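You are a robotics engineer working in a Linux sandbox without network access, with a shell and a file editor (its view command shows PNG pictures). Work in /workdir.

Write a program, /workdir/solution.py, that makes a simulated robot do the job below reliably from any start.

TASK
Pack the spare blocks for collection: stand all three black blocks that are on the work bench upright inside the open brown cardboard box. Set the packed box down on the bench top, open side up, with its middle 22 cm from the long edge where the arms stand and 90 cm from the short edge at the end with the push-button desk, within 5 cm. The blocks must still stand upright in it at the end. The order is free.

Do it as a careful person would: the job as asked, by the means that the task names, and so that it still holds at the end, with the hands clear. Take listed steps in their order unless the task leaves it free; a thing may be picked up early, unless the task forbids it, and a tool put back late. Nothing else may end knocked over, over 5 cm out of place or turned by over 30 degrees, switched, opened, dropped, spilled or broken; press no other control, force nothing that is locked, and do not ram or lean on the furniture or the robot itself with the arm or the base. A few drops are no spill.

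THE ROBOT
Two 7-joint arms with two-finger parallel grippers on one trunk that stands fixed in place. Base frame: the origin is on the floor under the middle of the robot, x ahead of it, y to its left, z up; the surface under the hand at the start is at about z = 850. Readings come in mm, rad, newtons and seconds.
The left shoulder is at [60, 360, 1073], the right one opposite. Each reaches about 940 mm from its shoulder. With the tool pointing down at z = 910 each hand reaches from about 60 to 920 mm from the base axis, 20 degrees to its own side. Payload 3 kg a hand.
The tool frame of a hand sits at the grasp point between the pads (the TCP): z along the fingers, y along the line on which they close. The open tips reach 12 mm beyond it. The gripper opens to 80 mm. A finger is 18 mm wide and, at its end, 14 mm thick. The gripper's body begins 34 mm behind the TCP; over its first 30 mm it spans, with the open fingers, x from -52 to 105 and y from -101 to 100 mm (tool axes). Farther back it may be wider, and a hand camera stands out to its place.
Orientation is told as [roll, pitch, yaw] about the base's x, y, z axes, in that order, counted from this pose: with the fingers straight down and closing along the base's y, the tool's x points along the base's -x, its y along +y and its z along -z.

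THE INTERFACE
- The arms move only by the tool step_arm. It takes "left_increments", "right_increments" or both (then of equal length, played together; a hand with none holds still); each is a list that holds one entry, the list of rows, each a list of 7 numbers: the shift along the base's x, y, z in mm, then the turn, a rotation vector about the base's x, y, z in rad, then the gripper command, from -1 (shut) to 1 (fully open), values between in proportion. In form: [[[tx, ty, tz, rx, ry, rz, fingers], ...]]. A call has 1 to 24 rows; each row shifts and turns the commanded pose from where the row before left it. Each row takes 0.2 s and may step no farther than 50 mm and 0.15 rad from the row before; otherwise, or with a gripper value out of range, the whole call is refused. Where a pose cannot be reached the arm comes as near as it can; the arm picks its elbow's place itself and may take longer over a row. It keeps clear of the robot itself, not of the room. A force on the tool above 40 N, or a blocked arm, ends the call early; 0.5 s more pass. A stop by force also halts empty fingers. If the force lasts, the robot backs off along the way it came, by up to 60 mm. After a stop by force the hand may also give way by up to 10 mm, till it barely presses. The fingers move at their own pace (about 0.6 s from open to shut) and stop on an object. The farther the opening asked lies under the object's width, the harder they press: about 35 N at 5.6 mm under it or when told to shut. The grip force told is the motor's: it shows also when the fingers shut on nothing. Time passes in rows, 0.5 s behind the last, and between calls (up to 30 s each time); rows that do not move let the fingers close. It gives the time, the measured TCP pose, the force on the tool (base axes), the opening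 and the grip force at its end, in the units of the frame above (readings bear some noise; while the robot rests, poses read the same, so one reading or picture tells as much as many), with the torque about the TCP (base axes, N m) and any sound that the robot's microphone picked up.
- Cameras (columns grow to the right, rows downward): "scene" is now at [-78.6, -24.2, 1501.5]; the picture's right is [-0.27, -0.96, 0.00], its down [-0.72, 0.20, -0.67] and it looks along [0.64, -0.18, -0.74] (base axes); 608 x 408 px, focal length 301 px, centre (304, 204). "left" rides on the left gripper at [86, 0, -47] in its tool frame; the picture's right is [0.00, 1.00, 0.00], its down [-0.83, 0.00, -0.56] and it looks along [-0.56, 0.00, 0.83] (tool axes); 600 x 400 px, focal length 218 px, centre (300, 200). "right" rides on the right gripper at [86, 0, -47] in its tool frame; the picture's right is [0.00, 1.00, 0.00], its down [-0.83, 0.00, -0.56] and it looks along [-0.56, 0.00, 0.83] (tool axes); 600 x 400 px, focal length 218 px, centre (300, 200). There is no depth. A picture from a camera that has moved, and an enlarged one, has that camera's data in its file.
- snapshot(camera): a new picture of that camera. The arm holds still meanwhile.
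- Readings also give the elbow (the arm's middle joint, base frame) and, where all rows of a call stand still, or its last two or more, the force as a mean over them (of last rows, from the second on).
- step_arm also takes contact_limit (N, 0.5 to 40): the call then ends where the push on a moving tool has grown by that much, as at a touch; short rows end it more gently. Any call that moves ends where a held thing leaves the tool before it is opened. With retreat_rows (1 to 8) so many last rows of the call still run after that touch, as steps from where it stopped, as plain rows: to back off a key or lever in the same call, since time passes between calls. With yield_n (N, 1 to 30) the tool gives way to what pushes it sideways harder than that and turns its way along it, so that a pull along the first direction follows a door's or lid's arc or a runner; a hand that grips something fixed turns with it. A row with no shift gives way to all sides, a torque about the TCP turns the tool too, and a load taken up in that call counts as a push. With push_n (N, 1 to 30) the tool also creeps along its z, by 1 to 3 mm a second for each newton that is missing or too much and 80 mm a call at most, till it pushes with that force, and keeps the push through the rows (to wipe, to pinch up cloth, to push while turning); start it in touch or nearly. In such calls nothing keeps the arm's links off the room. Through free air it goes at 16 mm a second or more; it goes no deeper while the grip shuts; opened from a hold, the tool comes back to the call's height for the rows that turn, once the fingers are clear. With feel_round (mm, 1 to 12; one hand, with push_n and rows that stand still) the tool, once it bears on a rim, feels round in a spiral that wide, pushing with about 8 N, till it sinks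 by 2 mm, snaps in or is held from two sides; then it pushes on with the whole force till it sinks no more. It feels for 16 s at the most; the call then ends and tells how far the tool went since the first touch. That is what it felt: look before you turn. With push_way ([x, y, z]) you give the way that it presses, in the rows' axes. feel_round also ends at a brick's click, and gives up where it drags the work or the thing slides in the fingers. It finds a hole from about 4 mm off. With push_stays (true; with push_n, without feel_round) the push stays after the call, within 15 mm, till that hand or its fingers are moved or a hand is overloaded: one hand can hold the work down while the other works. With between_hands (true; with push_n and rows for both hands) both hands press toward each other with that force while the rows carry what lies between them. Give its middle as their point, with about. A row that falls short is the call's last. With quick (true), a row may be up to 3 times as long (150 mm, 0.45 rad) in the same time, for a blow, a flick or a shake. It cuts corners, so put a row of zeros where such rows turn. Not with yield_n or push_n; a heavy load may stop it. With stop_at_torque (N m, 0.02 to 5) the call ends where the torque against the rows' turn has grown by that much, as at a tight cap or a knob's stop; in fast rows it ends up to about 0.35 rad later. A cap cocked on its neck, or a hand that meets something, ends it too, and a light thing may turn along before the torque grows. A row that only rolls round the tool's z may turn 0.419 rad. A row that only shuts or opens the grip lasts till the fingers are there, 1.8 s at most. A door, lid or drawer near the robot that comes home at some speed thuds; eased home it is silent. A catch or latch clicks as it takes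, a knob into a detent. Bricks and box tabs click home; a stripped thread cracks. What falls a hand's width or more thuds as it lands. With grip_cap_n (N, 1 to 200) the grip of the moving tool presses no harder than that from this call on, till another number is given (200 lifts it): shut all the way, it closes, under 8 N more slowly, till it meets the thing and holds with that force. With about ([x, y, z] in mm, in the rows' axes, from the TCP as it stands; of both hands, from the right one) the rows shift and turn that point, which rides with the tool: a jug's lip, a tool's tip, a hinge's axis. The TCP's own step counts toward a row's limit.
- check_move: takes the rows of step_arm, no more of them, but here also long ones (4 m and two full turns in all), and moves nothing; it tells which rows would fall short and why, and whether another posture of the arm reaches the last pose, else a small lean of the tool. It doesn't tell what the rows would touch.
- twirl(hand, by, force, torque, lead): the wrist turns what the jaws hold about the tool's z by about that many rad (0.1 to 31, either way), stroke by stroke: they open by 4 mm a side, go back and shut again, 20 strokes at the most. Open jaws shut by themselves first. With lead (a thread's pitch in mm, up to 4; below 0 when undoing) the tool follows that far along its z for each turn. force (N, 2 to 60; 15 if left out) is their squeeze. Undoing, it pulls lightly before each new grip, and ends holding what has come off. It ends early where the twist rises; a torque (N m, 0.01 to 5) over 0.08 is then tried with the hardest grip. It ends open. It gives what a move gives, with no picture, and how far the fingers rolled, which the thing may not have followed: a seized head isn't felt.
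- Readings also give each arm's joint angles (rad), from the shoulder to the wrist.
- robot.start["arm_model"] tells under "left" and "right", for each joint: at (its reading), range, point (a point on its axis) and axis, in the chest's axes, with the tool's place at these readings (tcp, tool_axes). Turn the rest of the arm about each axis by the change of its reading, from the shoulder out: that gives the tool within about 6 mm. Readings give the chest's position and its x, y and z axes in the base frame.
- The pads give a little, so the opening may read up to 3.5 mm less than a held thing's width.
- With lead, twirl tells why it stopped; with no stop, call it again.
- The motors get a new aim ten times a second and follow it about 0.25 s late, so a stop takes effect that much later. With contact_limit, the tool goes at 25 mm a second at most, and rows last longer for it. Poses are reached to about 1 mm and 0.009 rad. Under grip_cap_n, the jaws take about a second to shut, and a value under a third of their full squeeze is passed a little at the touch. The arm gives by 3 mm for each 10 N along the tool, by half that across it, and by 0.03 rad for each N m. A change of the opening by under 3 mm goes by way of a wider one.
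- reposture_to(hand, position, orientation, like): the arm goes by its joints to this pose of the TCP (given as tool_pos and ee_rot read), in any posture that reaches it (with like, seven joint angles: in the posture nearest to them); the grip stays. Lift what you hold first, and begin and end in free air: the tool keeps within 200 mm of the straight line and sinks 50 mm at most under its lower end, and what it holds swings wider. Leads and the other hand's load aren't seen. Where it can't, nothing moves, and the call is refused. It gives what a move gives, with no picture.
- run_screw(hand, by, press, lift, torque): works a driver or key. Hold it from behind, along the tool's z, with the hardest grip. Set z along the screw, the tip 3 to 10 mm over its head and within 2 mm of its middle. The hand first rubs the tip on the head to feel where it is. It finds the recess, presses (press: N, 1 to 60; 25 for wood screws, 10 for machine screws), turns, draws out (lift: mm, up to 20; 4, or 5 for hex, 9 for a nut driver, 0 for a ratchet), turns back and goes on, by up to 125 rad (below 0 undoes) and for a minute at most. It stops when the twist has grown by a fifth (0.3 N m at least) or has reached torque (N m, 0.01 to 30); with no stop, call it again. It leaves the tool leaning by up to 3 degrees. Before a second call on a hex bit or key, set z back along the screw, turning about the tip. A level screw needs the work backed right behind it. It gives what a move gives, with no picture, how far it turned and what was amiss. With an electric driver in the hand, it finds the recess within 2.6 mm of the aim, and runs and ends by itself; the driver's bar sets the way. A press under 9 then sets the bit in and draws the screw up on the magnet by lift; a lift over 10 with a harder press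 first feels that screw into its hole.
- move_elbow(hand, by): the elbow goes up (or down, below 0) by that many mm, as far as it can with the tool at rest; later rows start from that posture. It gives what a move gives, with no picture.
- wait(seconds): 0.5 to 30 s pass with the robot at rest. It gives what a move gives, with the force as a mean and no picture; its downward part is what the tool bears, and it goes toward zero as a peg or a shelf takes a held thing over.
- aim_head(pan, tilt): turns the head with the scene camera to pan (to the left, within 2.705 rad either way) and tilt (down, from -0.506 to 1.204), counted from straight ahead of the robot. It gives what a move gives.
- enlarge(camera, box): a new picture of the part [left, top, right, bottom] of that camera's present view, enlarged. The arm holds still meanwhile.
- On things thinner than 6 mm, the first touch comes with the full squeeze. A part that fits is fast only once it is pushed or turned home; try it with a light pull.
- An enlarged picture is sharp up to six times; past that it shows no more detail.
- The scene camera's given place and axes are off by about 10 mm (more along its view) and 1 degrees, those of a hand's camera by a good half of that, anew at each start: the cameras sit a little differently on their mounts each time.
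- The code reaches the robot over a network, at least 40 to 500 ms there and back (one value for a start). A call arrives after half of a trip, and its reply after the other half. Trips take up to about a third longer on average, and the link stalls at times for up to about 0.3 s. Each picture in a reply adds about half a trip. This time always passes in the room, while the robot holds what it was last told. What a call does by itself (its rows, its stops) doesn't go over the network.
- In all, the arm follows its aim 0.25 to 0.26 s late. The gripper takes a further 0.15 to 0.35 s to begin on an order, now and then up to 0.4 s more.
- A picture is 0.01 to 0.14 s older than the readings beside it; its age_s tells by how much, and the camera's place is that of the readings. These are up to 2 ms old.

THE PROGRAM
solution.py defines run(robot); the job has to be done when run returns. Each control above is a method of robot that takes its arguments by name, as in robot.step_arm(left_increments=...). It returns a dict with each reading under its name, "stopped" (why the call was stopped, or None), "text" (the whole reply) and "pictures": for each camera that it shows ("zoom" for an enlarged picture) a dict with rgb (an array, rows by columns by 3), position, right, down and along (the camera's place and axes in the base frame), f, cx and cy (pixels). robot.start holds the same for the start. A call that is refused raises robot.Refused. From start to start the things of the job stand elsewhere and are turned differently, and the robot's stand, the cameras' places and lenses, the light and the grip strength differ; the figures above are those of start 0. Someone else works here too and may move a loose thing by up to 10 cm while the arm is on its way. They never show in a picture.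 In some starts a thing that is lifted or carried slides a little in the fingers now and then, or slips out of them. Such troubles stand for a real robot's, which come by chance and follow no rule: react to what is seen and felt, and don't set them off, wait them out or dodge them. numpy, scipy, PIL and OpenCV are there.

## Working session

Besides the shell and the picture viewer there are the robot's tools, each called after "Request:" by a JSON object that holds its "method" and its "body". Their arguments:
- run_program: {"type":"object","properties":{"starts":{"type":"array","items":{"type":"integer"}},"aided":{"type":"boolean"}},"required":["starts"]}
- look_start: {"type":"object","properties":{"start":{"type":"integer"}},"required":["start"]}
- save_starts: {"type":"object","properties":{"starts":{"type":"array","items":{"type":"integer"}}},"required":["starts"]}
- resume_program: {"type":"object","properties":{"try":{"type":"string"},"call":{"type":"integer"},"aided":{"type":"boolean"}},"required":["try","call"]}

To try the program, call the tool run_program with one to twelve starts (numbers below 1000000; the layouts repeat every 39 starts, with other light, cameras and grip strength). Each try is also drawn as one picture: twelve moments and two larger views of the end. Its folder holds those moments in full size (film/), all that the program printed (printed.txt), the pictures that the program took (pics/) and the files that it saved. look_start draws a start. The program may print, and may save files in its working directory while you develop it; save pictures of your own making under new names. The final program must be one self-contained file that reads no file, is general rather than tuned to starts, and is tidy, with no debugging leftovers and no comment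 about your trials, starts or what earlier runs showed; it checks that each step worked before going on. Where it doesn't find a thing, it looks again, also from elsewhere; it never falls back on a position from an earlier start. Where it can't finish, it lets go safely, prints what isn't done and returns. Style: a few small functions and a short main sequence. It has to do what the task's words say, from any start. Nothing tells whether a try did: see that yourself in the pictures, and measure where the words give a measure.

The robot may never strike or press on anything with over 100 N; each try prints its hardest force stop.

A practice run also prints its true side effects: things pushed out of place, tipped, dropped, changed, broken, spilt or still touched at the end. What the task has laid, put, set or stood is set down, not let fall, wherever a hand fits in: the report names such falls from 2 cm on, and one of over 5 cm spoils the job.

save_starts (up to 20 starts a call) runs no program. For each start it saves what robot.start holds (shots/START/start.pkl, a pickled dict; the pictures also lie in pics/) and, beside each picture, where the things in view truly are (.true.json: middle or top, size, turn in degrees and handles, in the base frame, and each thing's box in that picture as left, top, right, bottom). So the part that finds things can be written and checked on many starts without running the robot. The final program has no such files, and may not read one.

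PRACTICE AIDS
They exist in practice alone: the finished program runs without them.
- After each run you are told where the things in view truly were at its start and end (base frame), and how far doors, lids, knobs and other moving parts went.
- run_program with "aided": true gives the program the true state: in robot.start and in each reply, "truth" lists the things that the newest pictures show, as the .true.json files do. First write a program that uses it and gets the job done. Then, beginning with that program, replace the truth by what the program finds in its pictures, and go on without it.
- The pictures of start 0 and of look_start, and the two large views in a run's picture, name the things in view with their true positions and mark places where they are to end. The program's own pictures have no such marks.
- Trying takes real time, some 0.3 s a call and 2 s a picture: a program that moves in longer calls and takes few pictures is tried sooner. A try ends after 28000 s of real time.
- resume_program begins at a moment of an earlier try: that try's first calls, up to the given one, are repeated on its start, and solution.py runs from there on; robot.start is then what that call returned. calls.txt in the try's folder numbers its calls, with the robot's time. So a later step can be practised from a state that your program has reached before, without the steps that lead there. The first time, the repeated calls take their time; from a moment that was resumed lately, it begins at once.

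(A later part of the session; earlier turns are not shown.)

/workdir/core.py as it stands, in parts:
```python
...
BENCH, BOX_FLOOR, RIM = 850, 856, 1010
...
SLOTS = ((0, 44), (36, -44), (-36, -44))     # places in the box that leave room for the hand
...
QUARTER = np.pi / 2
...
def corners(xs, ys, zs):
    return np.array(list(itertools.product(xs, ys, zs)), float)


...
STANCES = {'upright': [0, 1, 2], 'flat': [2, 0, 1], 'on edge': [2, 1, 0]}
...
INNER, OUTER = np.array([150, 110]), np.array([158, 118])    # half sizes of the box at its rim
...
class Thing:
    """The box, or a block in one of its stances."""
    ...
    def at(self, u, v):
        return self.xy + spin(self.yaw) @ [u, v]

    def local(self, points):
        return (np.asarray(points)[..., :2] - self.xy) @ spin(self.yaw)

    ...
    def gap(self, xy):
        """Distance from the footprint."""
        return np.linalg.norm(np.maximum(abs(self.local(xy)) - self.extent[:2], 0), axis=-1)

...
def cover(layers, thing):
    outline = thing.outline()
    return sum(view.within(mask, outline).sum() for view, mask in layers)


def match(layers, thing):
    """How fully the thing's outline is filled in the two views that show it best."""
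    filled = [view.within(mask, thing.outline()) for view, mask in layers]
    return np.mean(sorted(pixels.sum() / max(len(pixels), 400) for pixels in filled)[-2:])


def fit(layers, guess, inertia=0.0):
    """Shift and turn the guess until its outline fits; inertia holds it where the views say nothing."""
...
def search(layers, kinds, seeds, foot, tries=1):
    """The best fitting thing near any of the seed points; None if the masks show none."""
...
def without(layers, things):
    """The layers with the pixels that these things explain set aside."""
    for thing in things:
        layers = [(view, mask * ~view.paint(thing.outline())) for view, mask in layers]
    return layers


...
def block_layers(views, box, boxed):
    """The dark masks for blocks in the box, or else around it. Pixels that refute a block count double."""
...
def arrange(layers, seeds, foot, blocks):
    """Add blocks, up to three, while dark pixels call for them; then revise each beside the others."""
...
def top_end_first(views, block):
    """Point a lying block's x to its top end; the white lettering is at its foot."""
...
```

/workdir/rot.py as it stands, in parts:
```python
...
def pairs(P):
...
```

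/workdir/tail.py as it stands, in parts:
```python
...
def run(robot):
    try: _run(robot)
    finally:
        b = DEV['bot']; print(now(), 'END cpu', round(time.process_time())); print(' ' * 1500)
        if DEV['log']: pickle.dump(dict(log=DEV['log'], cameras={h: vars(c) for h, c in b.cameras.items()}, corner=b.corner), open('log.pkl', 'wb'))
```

```bash
cd /workdir; cat > ed.py <<'E'
class F:
    def __init__(s,name): s.name=name; s.s=open(name).read()
    def rep(s,a,b):
        assert s.s.count(a)==1,(s.s.count(a),a); s.s=s.s.replace(a,b)
    def between(s,a,b,new):
        assert s.s.count(a)==1,(s.s.count(a),a)
        i=s.s.index(a); j=s.s.index(b,i); s.s=s.s[:i]+new+s.s[j:]
    def save(s): open(s.name,'w').write(s.s)
E
python - <<'E'
from ed import F
f=F('core.py')
f.between("def arrange(","def top_end_first(",'''def arrange(layers, seeds, foot, blocks):
    """Add blocks while dark pixels call for them, and revise each beside the others: (evidence, block) pairs."""
    def best_beside(others, seeds):
        for other in others:
            seeds = seeds[other.gap(seeds) > 12]
        block = search(without(layers, others), STANCES, seeds, foot)
        return [block] if block and all(other.gap(block.xy) > 8 for other in others) else []

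    def evidence(block):
        return match(without(layers, set(blocks) - {block}), block)

    while len(blocks) < 3 and (more := [block for block in best_beside(blocks, seeds) if evidence(block) > 0.2]):
        blocks = blocks + more
    for _ in range(len(blocks) * min(len(blocks), 2)):
        block, *blocks = blocks
        rest, near = without(layers, blocks), np.linalg.norm(seeds[:, :2] - block.xy, axis=1) < 30
        blocks.append(max(fit(rest, block), *best_beside(blocks, seeds[near]), block, key=partial(cover, rest)))
    return [(evidence(block), block) for block in blocks]


def find_blocks(views, box, corner):
    """The three blocks, or as many of them as the views show."""
    def explained(found):
        blocks = [block for _, block in found]
        return sum(cover(without(inside, blocks[:i]), block) - 300 for i, block in enumerate(blocks))

    inside, outside = block_layers(views, box, True), block_layers(views, box, False)
    seeds = corners(corner[0] + np.arange(10, 700, 12), np.arange(corner[1], 900, 12), (BENCH + 28,))
    boxed = (abs(box.local(seeds)) < INNER).all(axis=1)
    slots = [Thing('upright', *box.at(*slot), box.yaw + QUARTER, BOX_FLOOR) for slot in SLOTS]
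    starts = {(), tuple(block for block in slots if match(inside, block) > 0.2)}
    found = max((arrange(inside, seeds[boxed], BOX_FLOOR, list(start)) for start in starts), key=explained)
    found = sorted(found + arrange(outside, seeds[~boxed], BENCH, []), key=lambda pair: -pair[0])
    return [top_end_first(views, block) for evidence, block in found[:3] if evidence > 0.25]


''')
f.save()
E
cat core.py tail.py > solution.py; OMP_NUM_THREADS=1 python bench.py 18 013_start0 013_start5 | grep -E "BAD|n[012] |NOBOX"
```

```text
013_start0 57 rough 4 0.72 box [ 0.6 -1.5] -0.3 0.84 | ui[ 6.6 -3.3] -12 m0.63; u[ 3.1 -0.2] 1 m0.62; BAD <upright 620 -76 -1 in><upright 627 -71 193 in>ui[7.4 5.3] 14 m0.67 n3 4.4s
013_start0 116 rough 5 0.73 box [ 0.7 -0.4] 0.4 0.88 | BAD <upright 629 -29 -4 in><upright 620 -47 224 in>ui[ -8.9 -17.9] 48 m0.86; u[2.9 0.5] 1 m0.64; ODD [593.0, -81.0, 907.0] 23 -> <upright 620 -47 224 in> n2 3.3s
```

Request:
{"method": "run_program", "body": {"starts": [0,2,5], "aided": true}}

```text
start 0: the program ran to its end; ended at 362 s after 206 calls; force stops 0; side effects: none; picture: runs/014_start0/film.png
truly, at the start (base frame, mm): black block middle [377.0, 217.0, 898.0], turned 18.0 degrees; ship carton top [751.0, 17.0, 856.0], turned -148.0 degrees; black block middle [335.0, -4.0, 898.0], turned 124.0 degrees; black block middle [428.0, -347.0, 898.0], turned 17.0 degrees; open cardboard box middle [748.0, 18.0, 930.0], turned -148.0 degrees; work bench top [710.0, 150.0, 850.0], turned -90.0 degrees; pivot bush middle [652.0, -392.0, 863.0], turned -90.0 degrees; plug gauge middle [626.0, 416.0, 856.0], turned -78.0 degrees; pivot bush middle [678.0, -408.0, 863.0], turned -50.0 degrees; pivot bush middle [648.0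, -422.0, 863.0], turned -70.0 degrees; parts bin middle [710.0, -420.0, 885.0], turned -90.0 degrees; pivot bush middle [677.0, -453.0, 864.0], turned -76.0 degrees; pivot bush middle [724.0, -439.0, 864.0], turned 34.0 degrees; line start button middle [725.0, -575.0, 943.0], slid to -0.0 (shut 0.0, open 4.0)
truly, at the end (base frame, mm): black block middle [472.0, -50.0, 904.0], turned -180.0 degrees; ship carton top [512.0, -48.0, 856.0], turned -90.0 degrees; black block middle [554.0, -12.0, 904.0], turned 179.0 degrees; black block middle [557.0, -85.0, 904.0], turned 0.0 degrees; open cardboard box middle [509.0, -50.0, 930.0], turned -90.0 degrees; work bench top [710.0, 150.0, 850.0], turned -90.0 degrees; plug gauge middle [626.0, 416.0, 856.0], turned -78.0 degrees
truly, parts that move: line start button slides from 0 (shut) to 4 (open) mm: -0 at the start, -0 to -0 on the way, -0 at the end; parts scale tare button slides from 0 (shut) to 2 (open) mm: -0 at the start, -0 to -0 on the way, -0 at the end; stop button slides from 0 (shut) to 4 (open) mm: -0 at the start, -0 to -0 on the way, -0 at the end; reset button slides from 0 (shut) to 4 (open) mm: -0 at the start, -0 to -0 on the way, -0 at the end; emergency stop button slides from 0 (shut) to 7 (open) mm: 0 at the start, 0 to 0 on the way, 0 at the end; far belt button slides from 0 (shut) to 4 (open) mm: -0 at the start, -0 to -0 on the way, -0 at the end; top bench drawer slides from 0 (shut) to 420 (open) mm: 0 at the start, 0 to 0 on the way, 0 at the end
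 
230s #48 SURVEY <box 582 -51 90> [<upright 508 331 7>, <upright 453 487 146>, <upright 633 -88 -1 in>] | box [ 0.1 -0.1] -0.1; [1.7 3.8] -11; [0.8 0.3] 4; [6.3 0.8] -1 cpu 4.8
230s #48   MOVE <upright 508 331 7> [left a0 h74 t0 p0.00] -> <upright 626 -15 -0 in> lift 190
274s #56 SURVEY <box 582 -51 90> [<upright 452 488 146>, <upright 634 -86 181 in>, <upright 630 -16 1 in>] | box [ 0.  -0.2] -0.3; [1.4 4.5] -11; [ 5.7 -0.4] 2; [6.7 3.1] 1 cpu 5.4
274s #56   MOVE <upright 452 488 146> [left a0 h74 t180 p0.00] -> <upright 538 -51 -0 in> lift 190
326s #64 SURVEY <box 583 -51 90> [<upright 544 -52 -0 in>, <upright 631 -85 182 in>, <upright 628 -17 180 in>] | box [ 0.5 -0.2] -0.4; [2.4 0.9] -0; [ 3.7 -0.6] 1; [4.1 3.6] 2 cpu 5.9
326s #64   BOX <box 583 -51 90> <box 512 -48 90> False
361s #71 SURVEY <box 512 -48 90> [<upright 475 -50 1 in>, <upright 554 -14 185 in>, <upright 558 -82 -2 in>] | box [ 0.1 -0.2] 0.1; [2.9 0.5] 1; [-0.3 -1.9] 6; [0.5 2.6] -2 cpu 5.4
Done.
361s #71 END cpu 56

start 2: the program ran to its end; ended at 372 s after 208 calls; force stops 0; side effects: none; picture: runs/014_start2/film.png
truly, at the start (base frame, mm): black block middle [417.0, 170.0, 898.0], turned -98.0 degrees; black block middle [321.0, -64.0, 898.0], turned -89.0 degrees; black block middle [455.0, -165.0, 898.0], turned -67.0 degrees; open cardboard box middle [739.0, 22.0, 930.0], turned 81.0 degrees; work bench top [710.0, 250.0, 850.0], turned -90.0 degrees; pivot bush middle [652.0, -292.0, 863.0], turned -90.0 degrees; pivot bush middle [678.0, -308.0, 863.0], turned -50.0 degrees; pivot bush middle [648.0, -322.0, 863.0], turned -70.0 degrees; parts bin middle [710.0, -320.0, 885.0], turned -90.0 degrees; pivot bush middle [722.0, -285.0, 864.0], turned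 -131.0 degrees; pivot bush middle [677.0, -353.0, 864.0], turned -76.0 degrees; pivot bush middle [724.0, -340.0, 864.0], turned 34.0 degrees; line start button middle [725.0, -475.0, 943.0], slid to -0.0 (shut 0.0, open 4.0); far belt button middle [815.0, -475.0, 943.0], slid to -0.0 (shut 0.0, open 4.0); cap screw middle [871.0, -308.0, 859.0], turned 20.0 degrees; cap screw middle [867.0, -354.0, 859.0], turned 94.0 degrees
truly, at the end (base frame, mm): black block middle [556.0, 88.0, 904.0], turned -1.0 degrees; ship carton top [512.0, 51.0, 856.0], turned 90.0 degrees; black block middle [477.0, 53.0, 904.0], turned 1.0 degrees; black block middle [558.0, 16.0, 904.0], turned 0.0 degrees; open cardboard box middle [515.0, 53.0, 930.0], turned 90.0 degrees; pivot bush middle [652.0, -292.0, 863.0], turned -90.0 degrees; pivot bush middle [648.0, -322.0, 863.0], turned -70.0 degrees; pivot bush middle [678.0, -308.0, 863.0], turned -50.0 degrees; pivot bush middle [677.0, -353.0, 864.0], turned -76.0 degrees; parts bin middle [710.0, -320.0, 885.0], turned -90.0 degrees; pivot bush middle [722.0, -285.0, 864.0], turned -131.0 degrees; line start button middle [725.0, -475.0, 943.0], slid to -0.0 (shut 0.0, open 4.0); pivot bush middle [724.0, -340.0, 864.0], turned 34.0 degrees; far belt button middle [815.0, -475.0, 943.0], slid to -0.0 (shut 0.0, open 4.0)
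truly, parts that move: line start button slides from 0 (shut) to 4 (open) mm: -0 at the start, -0 to -0 on the way, -0 at the end; far belt button slides from 0 (shut) to 4 (open) mm: -0 at the start, -0 to -0 on the way, -0 at the end; stop button slides from 0 (shut) to 4 (open) mm: -0 at the start, -0 to -0 on the way, -0 at the end; reset button slides from 0 (shut) to 4 (open) mm: -0 at the start, -0 to -0 on the way, -0 at the end; parts scale tare button slides from 0 (shut) to 2 (open) mm: -0 at the start, -0 to -0 on the way, -0 at the end; emergency stop button slides from 0 (shut) to 7 (open) mm: 0 at the start, 0 to 0 on the way, 0 at the end; near belt button slides from 0 (shut) to 4 (open) mm: -0 at the start, -0 to -0 on the way, -0 at the end; air valve lever turns from 0 (shut) to 90 (open) degrees: 0 at the start, 0 to 0 on the way, 0 at the end
 0 in> lift 190
238s #48 SURVEY <box 583 52 90> [<upright 506 -410 -1>, <upright 507 372 0>, <upright 634 16 -0 in>] | box [2.2 0.3] 0.1; [ 2.7 -0.9] 0; [ 2.3 -1.1] -1; [ 6.7 -1.2] -0 cpu 4.7
238s #48   MOVE <upright 506 -410 -1> [right a0 h74 t0 p0.00] -> <upright 539 52 180 in> lift 190
290s #56 SURVEY <box 583 52 90> [<upright 507 372 0>, <upright 632 16 179 in>, <upright 549 52 -1 in>] | box [2.2 0.5] -0.1; [ 3.2 -0.9] 0; [ 2.1 -0.8] -1; [ 5.2 -0.9] -1 cpu 5.9
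290s #56   MOVE <upright 507 372 0> [left a0 h74 t0 p0.00] -> <upright 627 88 -0 in> lift 190
335s #64 SURVEY <box 583 52 90> [<upright 551 53 -0 in>, <upright 629 18 176 in>, <upright 626 86 2 in>] | box [2.3 0.2] -0.0; [ 1.2 -3. ] 3; [3.8 0.1] -0; [2.2 1.5] -4 cpu 7.9
335s #64   BOX <box 583 52 90> <box 514 52 90> False
372s #71 SURVEY <box 514 52 90> [<upright 482 53 -1 in>, <upright 559 18 175 in>, <upright 556 85 184 in>] | box [2.  0.7] 0.2; [-0.  -2.7] 5; [ 4.8 -0.3] -2; [1.2 2.3] -5 cpu 6.5
Done.
372s #71 END cpu 60

start 5: the program ran to its end; ended at 362 s after 185 calls; force stops 0; side effects: none; picture: runs/014_start5/film.png
truly, at the start (base frame, mm): black block middle [586.0, 299.0, 898.0], turned 50.0 degrees; ship carton top [787.0, -101.0, 856.0], turned 46.0 degrees; black block middle [484.0, 33.0, 898.0], turned 45.0 degrees; black block middle [449.0, -198.0, 898.0], turned -97.0 degrees; open cardboard box middle [790.0, -102.0, 930.0], turned 46.0 degrees; work bench top [710.0, 150.0, 850.0], turned -90.0 degrees; pivot bush middle [652.0, -392.0, 863.0], turned -90.0 degrees; pivot bush middle [678.0, -408.0, 863.0], turned -50.0 degrees; pivot bush middle [648.0, -422.0, 863.0], turned -70.0 degrees; parts bin middle [710.0, -420.0, 885.0], turned -90.0 degrees; pivot bush middle [677.0, -453.0, 864.0], turned -76.0 degrees; pivot bush middle [724.0, -440.0, 864.0], turned 34.0 degrees; plug gauge middle [626.0, 489.0, 856.0], turned -78.0 degrees; line start button middle [725.0, -575.0, 943.0], slid to -0.0 (shut 0.0, open 4.0); cap screw middle [871.0, -408.0, 859.0], turned 20.0 degrees; parts scale tare button middle [644.0, 585.0, 869.0], slid to -0.0 (shut 0.0, open 2.0)
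truly, at the end (base frame, mm): black block middle [557.0, -16.0, 904.0], turned 0.0 degrees; ship carton top [510.0, -49.0, 856.0], turned 90.0 degrees; black block middle [555.0, -87.0, 904.0], turned 0.0 degrees; black block middle [469.0, -49.0, 904.0], turned 0.0 degrees; open cardboard box middle [513.0, -47.0, 930.0], turned 90.0 degrees; work bench top [710.0, 150.0, 850.0], turned -90.0 degrees; plug gauge middle [626.0, 489.0, 856.0], turned -78.0 degrees
truly, parts that move: line start button slides from 0 (shut) to 4 (open) mm: -0 at the start, -0 to -0 on the way, -0 at the end; parts scale tare button slides from 0 (shut) to 2 (open) mm: -0 at the start, -0 to -0 on the way, -0 at the end; stop button slides from 0 (shut) to 4 (open) mm: -0 at the start, -0 to -0 on the way, -0 at the end; reset button slides from 0 (shut) to 4 (open) mm: -0 at the start, -0 to -0 on the way, -0 at the end; emergency stop button slides from 0 (shut) to 7 (open) mm: 0 at the start, 0 to 0 on the way, 0 at the end; far belt button slides from 0 (shut) to 4 (open) mm: -0 at the start, -0 to -0 on the way, -0 at the end; line direction switch turns from -40 (shut) to 40 (open) degrees: -40 at the start, -40 to -40 on the way, -40 at the end
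 in> lift 190
214s #41 SURVEY <box 582 -50 90> [<upright 502 -539 0>, <upright 586 297 57>, <upright 630 -88 0 in>] | box [1.5 0.5] -0.2; [-0.5 -1.9] 7; [3.6 0.1] 0; [ 1.3 -0.4] 0 cpu 5.2
214s #41   MOVE <upright 502 -539 0> [right a0 h74 t0 p0.00] -> <upright 538 -50 180 in> lift 190
271s #49 SURVEY <box 582 -51 90> [<upright 542 -51 -0 in>, <upright 586 298 56>, <upright 626 -87 1 in>] | box [1.1 0.5] 0.0; [-0.  -0.8] 6; [0.4 0.6] 1; [ 1.7 -0.5] -0 cpu 6.0
271s #49   MOVE <upright 586 298 56> [left a0 h74 t0 p0.00] -> <upright 626 -15 0 in> lift 190
321s #57 SURVEY <box 582 -51 90> [<upright 542 -51 180 in>, <upright 628 -19 3 in>, <upright 627 -86 181 in>] | box [1.2 0.5] -0.1; [ 0.2 -0.5] 3; [1.1 1.6] 1; [ 2.5 -0.2] 0 cpu 6.0
321s #57   BOX <box 582 -51 90> <box 512 -48 90> False
362s #64 SURVEY <box 512 -49 90> [<upright 558 -18 2 in>, <upright 471 -49 0 in>, <upright 556 -85 1 in>] | box [1.9 0.4] -0.2; [ 1.4 -1.6] 2; [1.1 2.2] 1; [ 2.5 -0.2] 0 cpu 7.2
Done.
362s #64 END cpu 52
```

View /workdir/runs/014_start0/film.png

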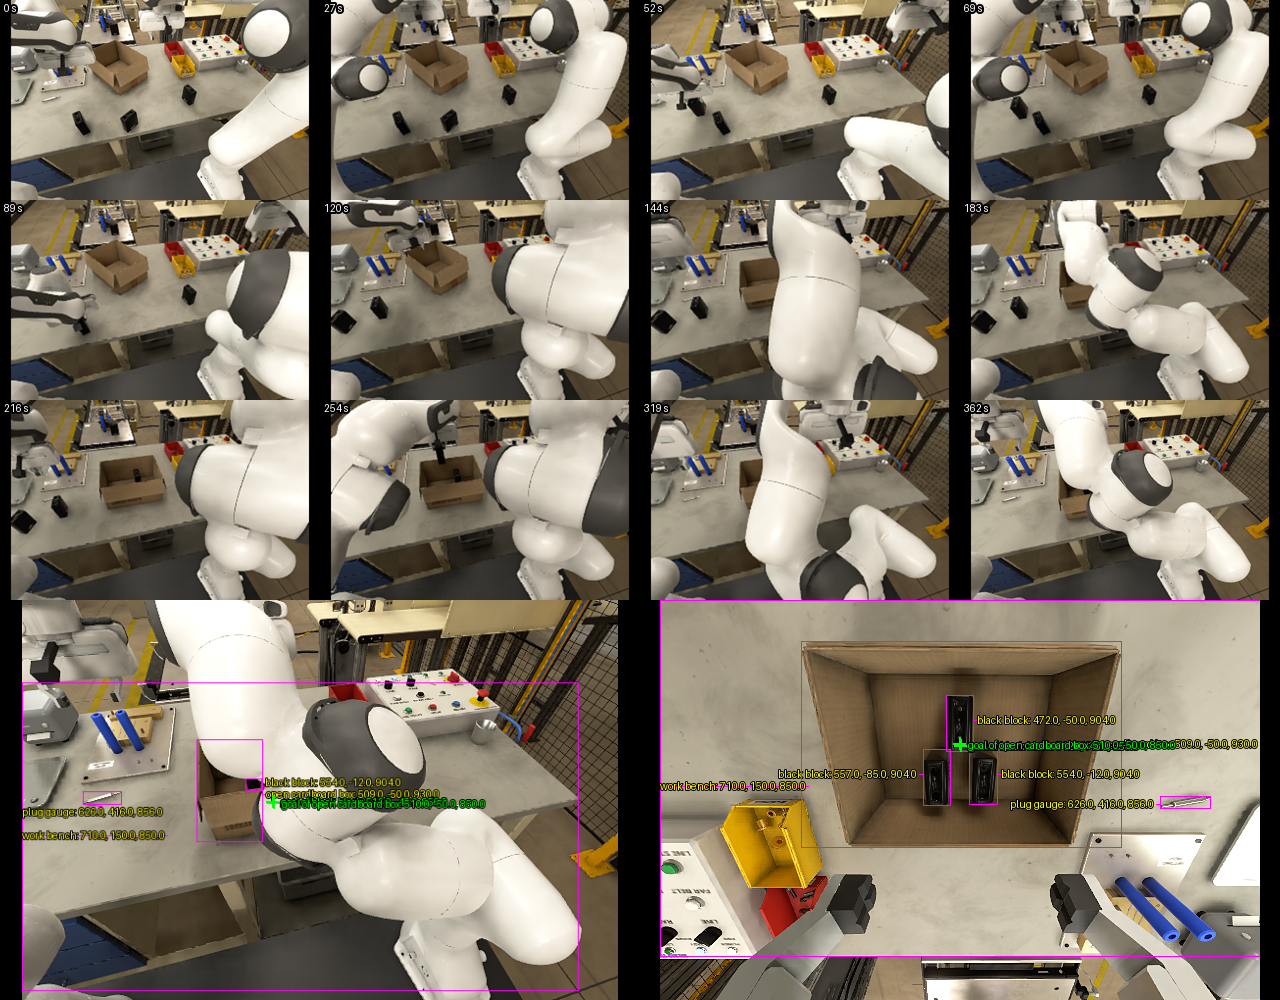

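```bash
cd /workdir; grep -h CAL runs/014_*/printed.txt; grep -v SURVEY runs/014_start0/printed.txt | cut -c1-200; sed -i "s/print(' ' \* 1500)/print(' ' * 1500 + '.')/" tail.py; cat core.py tail.py > solution.py
```

```text
9s #8 CAL [([-0.29, 0.35, -0.68], array([ 3.9,  2.2, -1.4])), ([-0.23, 0.61, -0.15], array([-2.7,  1.9, -0.1]))] [ 292. -948.] goal error [2. 2.]
10s #8 CAL [([0.61, -0.01, 0.02], array([ 6.9, -7. , -1.3])), ([-0.21, -0.85, 0.06], array([-2.4, -2. ,  6.6]))] [ 294. -848.] goal error [4. 2.]
12s #8 CAL [([-0.01, 0.02, -0.04], array([-4.4,  1. ,  8.1])), ([0.07, 0.44, -0.81], array([ 5.9, -1.3,  2.9]))] [ 292. -948.] goal error [2. 2.]
9s #8 CAL [([-0.29, 0.35, -0.68], array([ 3.9,  2.2, -1.4])), ([-0.23, 0.61, -0.15], array([-2.7,  1.9, -0.1]))] [ 292. -948.] goal error [2. 2.]
27s #13   MOVE <upright 337 -3 121> [left a0 h74 t180 p0.00] -> <upright 502 332 180> lift 125
69s #20   MOVE <upright 377 218 15> [left a0 h74 t0 p0.00] -> <upright 502 482 0> lift 125
Looking again: the load slipped.
94s #22   at [(array([500.8, 482.4, 948.3,  -0. ,   0. ,  -0. ]), 0.0)] stopped in row 5 (left hand): the held thing left the tool; the commanded pose is now the 
110s #27   BOX <box 752 18 32> <box 580 -48 90> True
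150s #33   MOVE <upright 426 -347 16> [right a0 h74 t0 p0.00] -> <upright 626 -88 -0 in> lift 190
193s #41   MOVE <upright 502 333 -1> [left a0 h74 t0 p0.00] -> <upright 626 -16 -0 in> lift 190
Looking again: the load slipped.
216s #43   at [(array([ 507.9,  315.9, 1111.9,   -0. ,   -0. ,    0. ]), 0.1)] stopped in row 7 (left hand): the held thing left the tool; the commanded pose is now the 
230s #48   MOVE <upright 508 331 7> [left a0 h74 t0 p0.00] -> <upright 626 -15 -0 in> lift 190
274s #56   MOVE <upright 452 488 146> [left a0 h74 t180 p0.00] -> <upright 538 -51 -0 in> lift 190
326s #64   BOX <box 583 -51 90> <box 512 -48 90> False
Done.
361s #71 END cpu 56
                                                                                                                                                                                                        
```

Request:
{"method": "run_program", "body": {"starts": [1,3,4,23,25], "aided": true}}

```text
start 1: the program ran to its end; ended at 434 s after 255 calls; force stops 0; side effects: none; picture: runs/015_start1/film.png
truly, at the start (base frame, mm): black block middle [379.0, 75.0, 898.0], turned 0.0 degrees; ship carton top [729.0, -56.0, 856.0], turned 59.0 degrees; black block middle [282.0, -3.0, 898.0], turned -37.0 degrees; black block middle [456.0, -157.0, 898.0], turned 177.0 degrees; open cardboard box middle [732.0, -56.0, 930.0], turned 59.0 degrees; work bench top [660.0, 100.0, 850.0], turned -90.0 degrees; plug gauge middle [619.0, 335.0, 856.0], turned -78.0 degrees; pivot bush middle [672.0, -435.0, 864.0], turned -131.0 degrees; pivot bush middle [602.0, -442.0, 863.0], turned -90.0 degrees; parts bin middle [660.0, -470.0, 885.0], turned -90.0 degrees; pivot bush middle [628.0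, -458.0, 863.0], turned -50.0 degrees; pivot bush middle [598.0, -472.0, 863.0], turned -70.0 degrees; pivot bush middle [674.0, -490.0, 864.0], turned 34.0 degrees; pivot bush middle [627.0, -503.0, 864.0], turned -76.0 degrees; cap screw middle [797.0, -453.0, 859.0], turned 8.0 degrees; cap screw middle [821.0, -458.0, 859.0], turned 20.0 degrees
truly, at the end (base frame, mm): black block middle [508.0, -64.0, 904.0], turned 0.0 degrees; ship carton top [465.0, -99.0, 856.0], turned 90.0 degrees; black block middle [419.0, -100.0, 904.0], turned -1.0 degrees; black block middle [521.0, -135.0, 904.0], turned 180.0 degrees; open cardboard box middle [467.0, -97.0, 930.0], turned 90.0 degrees; work bench top [660.0, 100.0, 850.0], turned -90.0 degrees; plug gauge middle [619.0, 335.0, 856.0], turned -78.0 degrees
truly, parts that move: line start button slides from 0 (shut) to 4 (open) mm: -0 at the start, -0 to -0 on the way, -0 at the end; stop button slides from 0 (shut) to 4 (open) mm: -0 at the start, -0 to -0 on the way, -0 at the end; parts scale tare button slides from 0 (shut) to 2 (open) mm: -0 at the start, -0 to -0 on the way, -0 at the end; reset button slides from 0 (shut) to 4 (open) mm: -0 at the start, -0 to -0 on the way, -0 at the end; emergency stop button slides from 0 (shut) to 7 (open) mm: 0 at the start, 0 to 0 on the way, 0 at the end; near belt button slides from 0 (shut) to 4 (open) mm: -0 at the start, -0 to -0 on the way, -0 at the end; far belt button slides from 0 (shut) to 4 (open) mm: -0 at the start, -0 to -0 on the way, -0 at the end; top bench drawer slides from 0 (shut) to 420 (open) mm: 0 at the start, 0 to 0 on the way, 0 at the end
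upright 458 374 5>, <upright 643 -127 180 in>] | box [ 0.6 -0.1] 0.1; [1.  1.1] 5; [-2.7  1. ] -3; WRONG upright [634.0, -126.0, 904.0] yaw 180.0 tilt 0 z [856.0, 952.0] cpu 5.1
305s #62   MOVE <upright 423 222 -3> [right a0 h74 t180 p0.00] -> <upright 535 -91 0 in> lift 190
355s #70 SURVEY <box 578 -91 90> [<upright 459 374 2>, <upright 639 -126 180 in>, <upright 532 -92 0 in>] | box [ 0.5 -0.1] 0.1; [1.5 1.5] 2; [-0.4 -1. ] 0; [5.3 0. ] 0 cpu 6.7
355s #70   MOVE <upright 459 374 2> [left a0 h74 t0 p0.00] -> <upright 622 -55 0 in> lift 190
400s #78 SURVEY <box 579 -91 90> [<upright 641 -125 182 in>, <upright 533 -92 180 in>, <upright 627 -58 1 in>] | box [ 0.6 -0.1] 0.1; [ 5.6 -2.4] 1; [ 0.9 -0.5] -0; [6.8 1.4] 2 cpu 5.7
400s #78   BOX <box 579 -91 90> <box 464 -98 90> False
434s #85 SURVEY <box 466 -99 90> [<upright 525 -134 180 in>, <upright 511 -67 7 in>, <upright 420 -101 -0 in>] | box [ 0.6 -0.2] -0.1; [ 2.7 -2.9] 7; [ 0.6 -1. ] 1; [3.9 1.2] 0 cpu 5.0
Done.
434s #85 END cpu 69
                                                                                                                                                                                                                                                                                                                                                                                                                                                                                                                                                                                                                                                                                                                                                                                                                                                                                                                                                                                                                                                                                                                                                                                                                                                                                                                                                                                                                                                          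                                                                                                  .

start 3: the program ran to its end; ended at 684 s after 373 calls; force stops 0; side effects: none; picture: runs/015_start3/film.png
truly, at the start (base frame, mm): black block middle [328.0, 245.0, 898.0], turned -72.0 degrees; black block middle [399.0, 40.0, 898.0], turned -145.0 degrees; black block middle [554.0, -41.0, 898.0], turned -4.0 degrees; open cardboard box middle [791.0, 4.0, 930.0], turned -103.0 degrees; work bench top [710.0, 150.0, 850.0], turned -90.0 degrees; plug gauge middle [626.0, 495.0, 856.0], turned -78.0 degrees; pivot bush middle [652.0, -392.0, 863.0], turned -90.0 degrees; pivot bush middle [648.0, -422.0, 863.0], turned -70.0 degrees; pivot bush middle [678.0, -408.0, 863.0], turned -50.0 degrees; parts scale tare button middle [644.0, 585.0, 869.0], slid to -0.0 (shut 0.0, open 2.0); parts bin middle [710.0, -420.0, 885.0], turned -90.0 degrees; pivot bush middle [677.0, -453.0, 864.0], turned -76.0 degrees; pivot bush middle [724.0, -440.0, 864.0], turned 34.0 degrees; parts scale middle [730.0, 640.0, 859.0], turned -90.0 degrees
truly, at the end (base frame, mm): black block middle [626.0, -8.0, 904.0], turned 1.0 degrees; ship carton top [582.0, -46.0, 856.0], turned -90.0 degrees; black block middle [540.0, -44.0, 904.0], turned 0.0 degrees; black block middle [626.0, -84.0, 904.0], turned 0.0 degrees; open cardboard box middle [579.0, -48.0, 930.0], turned -90.0 degrees; pivot bush middle [652.0, -392.0, 863.0], turned -90.0 degrees; pivot bush middle [722.0, -385.0, 864.0], turned -131.0 degrees; pivot bush middle [678.0, -408.0, 863.0], turned -50.0 degrees
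truly, parts that move: parts scale tare button slides from 0 (shut) to 2 (open) mm: -0 at the start, -0 to -0 on the way, -0 at the end; line start button slides from 0 (shut) to 4 (open) mm: -0 at the start, -0 to -0 on the way, -0 at the end; stop button slides from 0 (shut) to 4 (open) mm: -0 at the start, -0 to -0 on the way, -0 at the end; reset button slides from 0 (shut) to 4 (open) mm: -0 at the start, -0 to -0 on the way, -0 at the end; emergency stop button slides from 0 (shut) to 7 (open) mm: 0 at the start, 0 to 0 on the way, 0 at the end; far belt button slides from 0 (shut) to 4 (open) mm: -0 at the start, -0 to -0 on the way, -0 at the end; top bench drawer slides from 0 (shut) to 420 (open) mm: 0 at the start, 0 to 0 on the way, 0 at the end; label printer power button slides from 0 (shut) to 2 (open) mm: -0 at the start, -0 to -0 on the way, -0 at the end
[ 1.  -0.2] 1; [4.5 2.7] -1 cpu 4.5
565s #107   DRAG <flat 502 364 66> left 0 [502.  363.8 899.    0.    0.   -0.8] [ 0. 50.]
603s #112 SURVEY <box 583 -46 90> [<upright 629 -82 178 in>, <flat 504 416 66>, <upright 629 -7 2 in>] | box [ 0.7 -0.2] 0.4; [2.5 0.9] 1; [-0.5  1.3] 1; [3.  2.5] -2 cpu 4.5
603s #112   MOVE <flat 504 416 66> [left a27 h25 t0 p0.79] -> <upright 504 416 156> lift 40
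Looking again: the load slipped.
629s #114   at [(array([501.4, 409.1, 966.6,  -0. ,  -0.8,   1.2]), 0.5)] stopped in row 15 (left hand): the held thing left the tool; the commanded pose is now the
646s #119 SURVEY <box 583 -46 90> [<upright 498 406 157>, <upright 630 -82 181 in>, <upright 628 -7 4 in>] | box [ 1.1 -0.4] 0.5; [1.9 0.9] 3; [-1.3  2.3] -0; [3.9 2.4] 1 cpu 4.9
646s #119   MOVE <upright 498 406 157> [left a0 h74 t180 p0.00] -> <upright 539 -47 0 in> lift 190
684s #122   at [(array([ 538.6,  -42.1, 1081. ,    0. ,    0. ,   -3.1]), 79.9)] 
Not done: practice limit.
684s #122 END cpu 97
                                                                                                                                                                                                                                                                                                                                                                                                                                                                                                                                                                                                                                                                                                                                                                                                                                                                                                                                                                                                                                                                                                                                                                                                                                                                                                                                                                                                                                                                                                                                                            .

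start 4: the program ran to its end; ended at 657 s after 387 calls; force stops 0; side effects: none; picture: runs/015_start4/film.png
truly, at the start (base frame, mm): black block middle [346.0, 9.0, 898.0], turned 34.0 degrees; black block middle [427.0, -202.0, 898.0], turned -26.0 degrees; black block middle [463.0, -354.0, 898.0], turned 177.0 degrees; open cardboard box middle [691.0, -58.0, 930.0], turned -63.0 degrees; work bench top [710.0, 150.0, 850.0], turned -90.0 degrees; pivot bush middle [652.0, -392.0, 863.0], turned -90.0 degrees; pivot bush middle [648.0, -422.0, 863.0], turned -70.0 degrees; pivot bush middle [678.0, -408.0, 863.0], turned -50.0 degrees; pivot bush middle [677.0, -453.0, 864.0], turned -76.0 degrees; parts bin middle [710.0, -420.0, 885.0], turned -90.0 degrees; pivot bush middle [722.0, -384.0, 864.0], turned -131.0 degrees; pivot bush middle [724.0, -439.0, 864.0], turned 34.0 degrees; plug gauge middle [626.0, 325.0, 856.0], turned -78.0 degrees
truly, at the end (base frame, mm): black block middle [504.0, 272.0, 898.0], turned 0.0 degrees; ship carton top [582.0, -48.0, 856.0], turned -90.0 degrees; black block middle [499.0, -508.0, 898.0], turned 0.0 degrees; black block middle [439.0, -781.0, 898.0], turned 113.0 degrees; open cardboard box middle [580.0, -50.0, 930.0], turned -90.0 degrees; work bench top [710.0, 150.0, 850.0], turned -90.0 degrees; oil cup middle [610.0, -820.0, 885.0], turned -90.0 degrees; reset button middle [725.0, -765.0, 943.0], slid to -0.0 (shut 0.0, open 4.0); emergency stop button middle [725.0, -862.0, 965.0], slid to 0.0 (shut 0.0, open 7.0); stop button middle [725.0, -670.0, 943.0], slid to -0.0 (shut 0.0, open 4.0); air valve lever middle [590.0, -1009.0, 849.0], turned to 0.0 degrees (shut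 0.0, open 90.0); line start button middle [725.0, -575.0, 943.0], slid to -0.0 (shut 0.0, open 4.0); near belt button middle [815.0, -670.0, 943.0], slid to -0.0 (shut 0.0, open 4.0); far belt button middle [815.0, -575.0, 943.0], slid to -0.0 (shut 0.0, open 4.0)
truly, parts that move: parts scale tare button slides from 0 (shut) to 2 (open) mm: -0 at the start, -0 to -0 on the way, -0 at the end; line start button slides from 0 (shut) to 4 (open) mm: -0 at the start, -0 to -0 on the way, -0 at the end; stop button slides from 0 (shut) to 4 (open) mm: -0 at the start, -0 to -0 on the way, -0 at the end; reset button slides from 0 (shut) to 4 (open) mm: -0 at the start, -0 to -0 on the way, -0 at the end; emergency stop button slides from 0 (shut) to 7 (open) mm: 0 at the start, 0 to 0 on the way, 0 at the end; far belt button slides from 0 (shut) to 4 (open) mm: -0 at the start, -0 to -0 on the way, -0 at the end; near belt button slides from 0 (shut) to 4 (open) mm: -0 at the start, -0 to -0 on the way, -0 at the end; air valve lever turns from 0 (shut) to 90 (open) degrees: 0 at the start, 0 to 0 on the way, 0 at the end
 edge 442 -778 -60> lift 20
544s #103 SURVEY <box 583 -48 90> [<upright 506 271 0>, <upright 500 -509 181>, <on edge 442 -778 294>] | box [ 1.  -0.4] 0.1; [ 1.9 -1.1] 0; [ 1.  -1.2] 1; [-2.3 -2.3] -11 cpu 4.2
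544s #103   MOVE <on edge 442 -778 294> [right a0 h50 t0 p0.00] -> <on edge 442 -778 -60> lift 20
583s #110 SURVEY <box 583 -48 90> [<upright 506 271 -1>, <upright 500 -509 181>, <on edge 440 -776 295>] | box [ 1.2 -0.1] 0.0; [ 2.4 -0.9] -1; [ 1.2 -0.9] 1; [-2.5 -1.4] -9 cpu 4.4
583s #110   MOVE <on edge 440 -776 295> [right a0 h50 t0 p0.00] -> <on edge 442 -778 -60> lift 20
622s #117 SURVEY <box 583 -48 90> [<upright 507 271 0>, <upright 499 -509 179>, <on edge 439 -781 293>] | box [ 1.1 -0.3] 0.1; [ 2.6 -1. ] 0; [ 0.2 -0.9] -1; [-2.  -2.7] -11 cpu 4.2
622s #117   MOVE <on edge 439 -781 293> [right a27 h56 t0 p0.79] -> <upright 439 -781 293> lift 125
657s #119   at [(array([ 431.6, -761.4, 1079.3,    0. ,   -0.8,   -1.2]), 80.3)] 
Not done: practice limit.
657s #119 END cpu 89
                                                                                                                                                                                                                                                                                                                                                                                                                                                                                                                                                                                                                                                                                                                                                                                                                                                                                                                                                                                                                                                                                                                                                                                                                                                                                                                                                                                                                                                                                                                                                            .

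start 23: the program ran to its end; ended at 375 s after 229 calls; force stops 0; side effects: none; picture: runs/015_start23/film.png
truly, at the start (base frame, mm): black block middle [377.0, -97.0, 898.0], turned 73.0 degrees; black block middle [303.0, -240.0, 898.0], turned -155.0 degrees; black block middle [326.0, -462.0, 898.0], turned 87.0 degrees; open cardboard box middle [634.0, -125.0, 930.0], turned -126.0 degrees; work bench top [660.0, 100.0, 850.0], turned -90.0 degrees; pivot bush middle [598.0, -472.0, 863.0], turned -70.0 degrees; pivot bush middle [602.0, -442.0, 863.0], turned -90.0 degrees; pivot bush middle [628.0, -458.0, 863.0], turned -50.0 degrees; pivot bush middle [627.0, -503.0, 864.0], turned -76.0 degrees; parts bin middle [660.0, -470.0, 885.0], turned -90.0 degrees; pivot bush middle [674.0, -490.0, 864.0], turned 34.0 degrees; pivot bush middle [672.0, -435.0, 864.0], turned -131.0 degrees; plug gauge middle [576.0, 199.0, 856.0], turned -78.0 degrees; stop button middle [675.0, -720.0, 943.0], slid to -0.0 (shut 0.0, open 4.0); far belt button middle [765.0, -625.0, 943.0], slid to -0.0 (shut 0.0, open 4.0); reset button middle [675.0, -815.0, 943.0], slid to -0.0 (shut 0.0, open 4.0)
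truly, at the end (base frame, mm): black block middle [420.0, -100.0, 904.0], turned 1.0 degrees; ship carton top [462.0, -97.0, 856.0], turned -89.0 degrees; black block middle [502.0, -62.0, 904.0], turned -180.0 degrees; black block middle [505.0, -139.0, 904.0], turned 0.0 degrees; open cardboard box middle [460.0, -100.0, 930.0], turned -89.0 degrees; work bench top [660.0, 100.0, 850.0], turned -90.0 degrees; plug gauge middle [576.0, 199.0, 856.0], turned -78.0 degrees
truly, parts that move: stop button slides from 0 (shut) to 4 (open) mm: -0 at the start, -0 to -0 on the way, -0 at the end; far belt button slides from 0 (shut) to 4 (open) mm: -0 at the start, -0 to -0 on the way, -0 at the end; reset button slides from 0 (shut) to 4 (open) mm: -0 at the start, -0 to -0 on the way, -0 at the end; parts scale tare button slides from 0 (shut) to 2 (open) mm: -0 at the start, -0 to -0 on the way, -0 at the end; line start button slides from 0 (shut) to 4 (open) mm: -0 at the start, -0 to -0 on the way, -0 at the end; emergency stop button slides from 0 (shut) to 7 (open) mm: 0 at the start, 0 to 0 on the way, 0 at the end; near belt button slides from 0 (shut) to 4 (open) mm: -0 at the start, -0 to -0 on the way, -0 at the end; line direction switch turns from -40 (shut) to 40 (open) degrees: -40 at the start, -40 to -40 on the way, -40 at the end
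EY <box 580 -102 90> [<upright 455 -435 -4>, <upright 450 -591 -5>, <upright 538 -102 181 in>] | box [ 0.1 -1.6] -0.4; [1.1 0.3] 1; [ 1.4 -2.7] -5; [ 1.8 -2. ] -4 cpu 6.0
255s #55   MOVE <upright 455 -435 -4> [right a0 h74 t0 p0.00] -> <upright 624 -138 -0 in> lift 190
298s #63 SURVEY <box 580 -102 90> [<upright 450 -590 -3>, <upright 539 -103 -1 in>, <upright 624 -141 1 in>] | box [ 0.2 -1.9] -0.3; [ 2.1 -1. ] -1; [ 1.3 -2.5] -3; [2.1 0.1] 2 cpu 6.0
298s #63   MOVE <upright 450 -590 -3> [right a0 h74 t0 p0.00] -> <upright 624 -66 -0 in> lift 190
341s #71 SURVEY <box 580 -101 90> [<upright 540 -102 0 in>, <upright 621 -67 6 in>, <upright 624 -139 0 in>] | box [ 0.3 -1.4] -0.3; [ 3.3 -0.1] 0; [ 1.  -1.7] 6; [1.9 2.2] 1 cpu 6.3
341s #71   BOX <box 580 -101 90> <box 462 -98 90> False
375s #78 SURVEY <box 463 -99 90> [<upright 422 -100 1 in>, <upright 508 -138 0 in>, <upright 502 -64 9 in>] | box [ 0.5 -1.8] -0.7; [2.4 0.1] 0; [ 0.3 -2.2] 9; [2.5 1. ] 0 cpu 7.6
Done.
375s #78 END cpu 67
                                                                                                                                                                                                                                                                                                                                                                                                                                                                                                                                                                                                                                                                                                                                                                                                                                                                                                                                                                                                                                                                                                                                                                                                                                                                                                                                                                                                                                                          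                                                                                                  .

start 25: the program ran to its end; ended at 422 s after 213 calls; force stops 0; side effects: none; picture: runs/015_start25/film.png
truly, at the start (base frame, mm): black block middle [588.0, -85.0, 898.0], turned -94.0 degrees; black block middle [407.0, -293.0, 898.0], turned -77.0 degrees; black block middle [620.0, -492.0, 898.0], turned 113.0 degrees; open cardboard box middle [812.0, -177.0, 930.0], turned 178.0 degrees; work bench top [760.0, 100.0, 850.0], turned -90.0 degrees; pivot bush middle [698.0, -472.0, 863.0], turned -70.0 degrees; pivot bush middle [702.0, -442.0, 863.0], turned -90.0 degrees; pivot bush middle [728.0, -458.0, 863.0], turned -50.0 degrees; pivot bush middle [727.0, -503.0, 864.0], turned -76.0 degrees; parts bin middle [760.0, -470.0, 885.0], turned -90.0 degrees; pivot bush middle [772.0, -434.0, 864.0], turned -131.0 degrees; pivot bush middle [774.0, -489.0, 864.0], turned 34.0 degrees; line start button middle [775.0, -625.0, 943.0], slid to -0.0 (shut 0.0, open 4.0); plug gauge middle [676.0, 223.0, 856.0], turned -78.0 degrees; far belt button middle [865.0, -625.0, 943.0], slid to -0.0 (shut 0.0, open 4.0)
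truly, at the end (base frame, mm): black block middle [602.0, -64.0, 904.0], turned -180.0 degrees; ship carton top [562.0, -99.0, 856.0], turned 90.0 degrees; black block middle [518.0, -102.0, 904.0], turned -2.0 degrees; black block middle [603.0, -137.0, 904.0], turned -180.0 degrees; open cardboard box middle [565.0, -97.0, 930.0], turned 90.0 degrees; work bench top [760.0, 100.0, 850.0], turned -90.0 degrees; plug gauge middle [676.0, 223.0, 856.0], turned -78.0 degrees
truly, parts that move: line start button slides from 0 (shut) to 4 (open) mm: -0 at the start, -0 to -0 on the way, -0 at the end; far belt button slides from 0 (shut) to 4 (open) mm: -0 at the start, -0 to -0 on the way, -0 at the end; parts scale tare button slides from 0 (shut) to 2 (open) mm: -0 at the start, -0 to -0 on the way, -0 at the end; stop button slides from 0 (shut) to 4 (open) mm: -0 at the start, -0 to -0 on the way, -0 at the end; emergency stop button slides from 0 (shut) to 7 (open) mm: 0 at the start, 0 to 0 on the way, 0 at the end; line direction switch turns from -40 (shut) to 40 (open) degrees: -40 at the start, -40 to -40 on the way, -40 at the end; ram switch turns from -40 (shut) to 40 (open) degrees: -40 at the start, -40 to -40 on the way, -40 at the end; reset button slides from 0 (shut) to 4 (open) mm: -0 at the start, -0 to -0 on the way, -0 at the end
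74s #49 SURVEY <box 583 -95 90> [<upright 625 -133 2 in>, <upright 548 253 -2>, <upright 494 -593 1>] | box [ 0.8 -0.2] -0.5; [ 0.5 -0.4] 1; [ 1.7 -1.9] 0; [ 3.3 -0.6] 2 cpu 5.4
274s #49   MOVE <upright 548 253 -2> [left a0 h74 t0 p0.00] -> <upright 626 -59 0 in> lift 190
324s #57 SURVEY <box 583 -95 91> [<upright 623 -61 3 in>, <upright 493 -592 1>, <upright 625 -131 4 in>] | box [ 0.6 -0.4] -0.5; [ 0.9 -1. ] 3; [ 1.4 -1.3] -0; [3.  1.5] 4 cpu 4.7
324s #57   MOVE <upright 493 -592 1> [right a0 h74 t0 p0.00] -> <upright 539 -96 181 in> lift 190
380s #65 SURVEY <box 582 -95 90> [<upright 540 -98 -0 in>, <upright 622 -61 3 in>, <upright 622 -130 180 in>] | box [ 0.4 -0.3] -0.7; [-0.1 -1.4] 3; [3.3 0.1] 1; [-0.1  1.5] -0 cpu 7.4
380s #65   BOX <box 582 -95 90> <box 560 -98 90> False
422s #72 SURVEY <box 563 -99 90> [<upright 520 -102 179 in>, <upright 603 -65 2 in>, <upright 603 -135 1 in>] | box [1.2 0.1] 0.1; [ 1.4 -1.1] 2; [2.4 0.5] 1; [-0.2  2.1] 1 cpu 5.9
Done.
422s #72 END cpu 52
                                                                                                                                                                                                                                                                                                                                                                                                                                                                                                                                                                                                                                                                                                                                                                                                                                                                                                                                                                                                                                                                                                                                                                                                                                                                                                                                                                                                                                                          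                                                                                                  .
```

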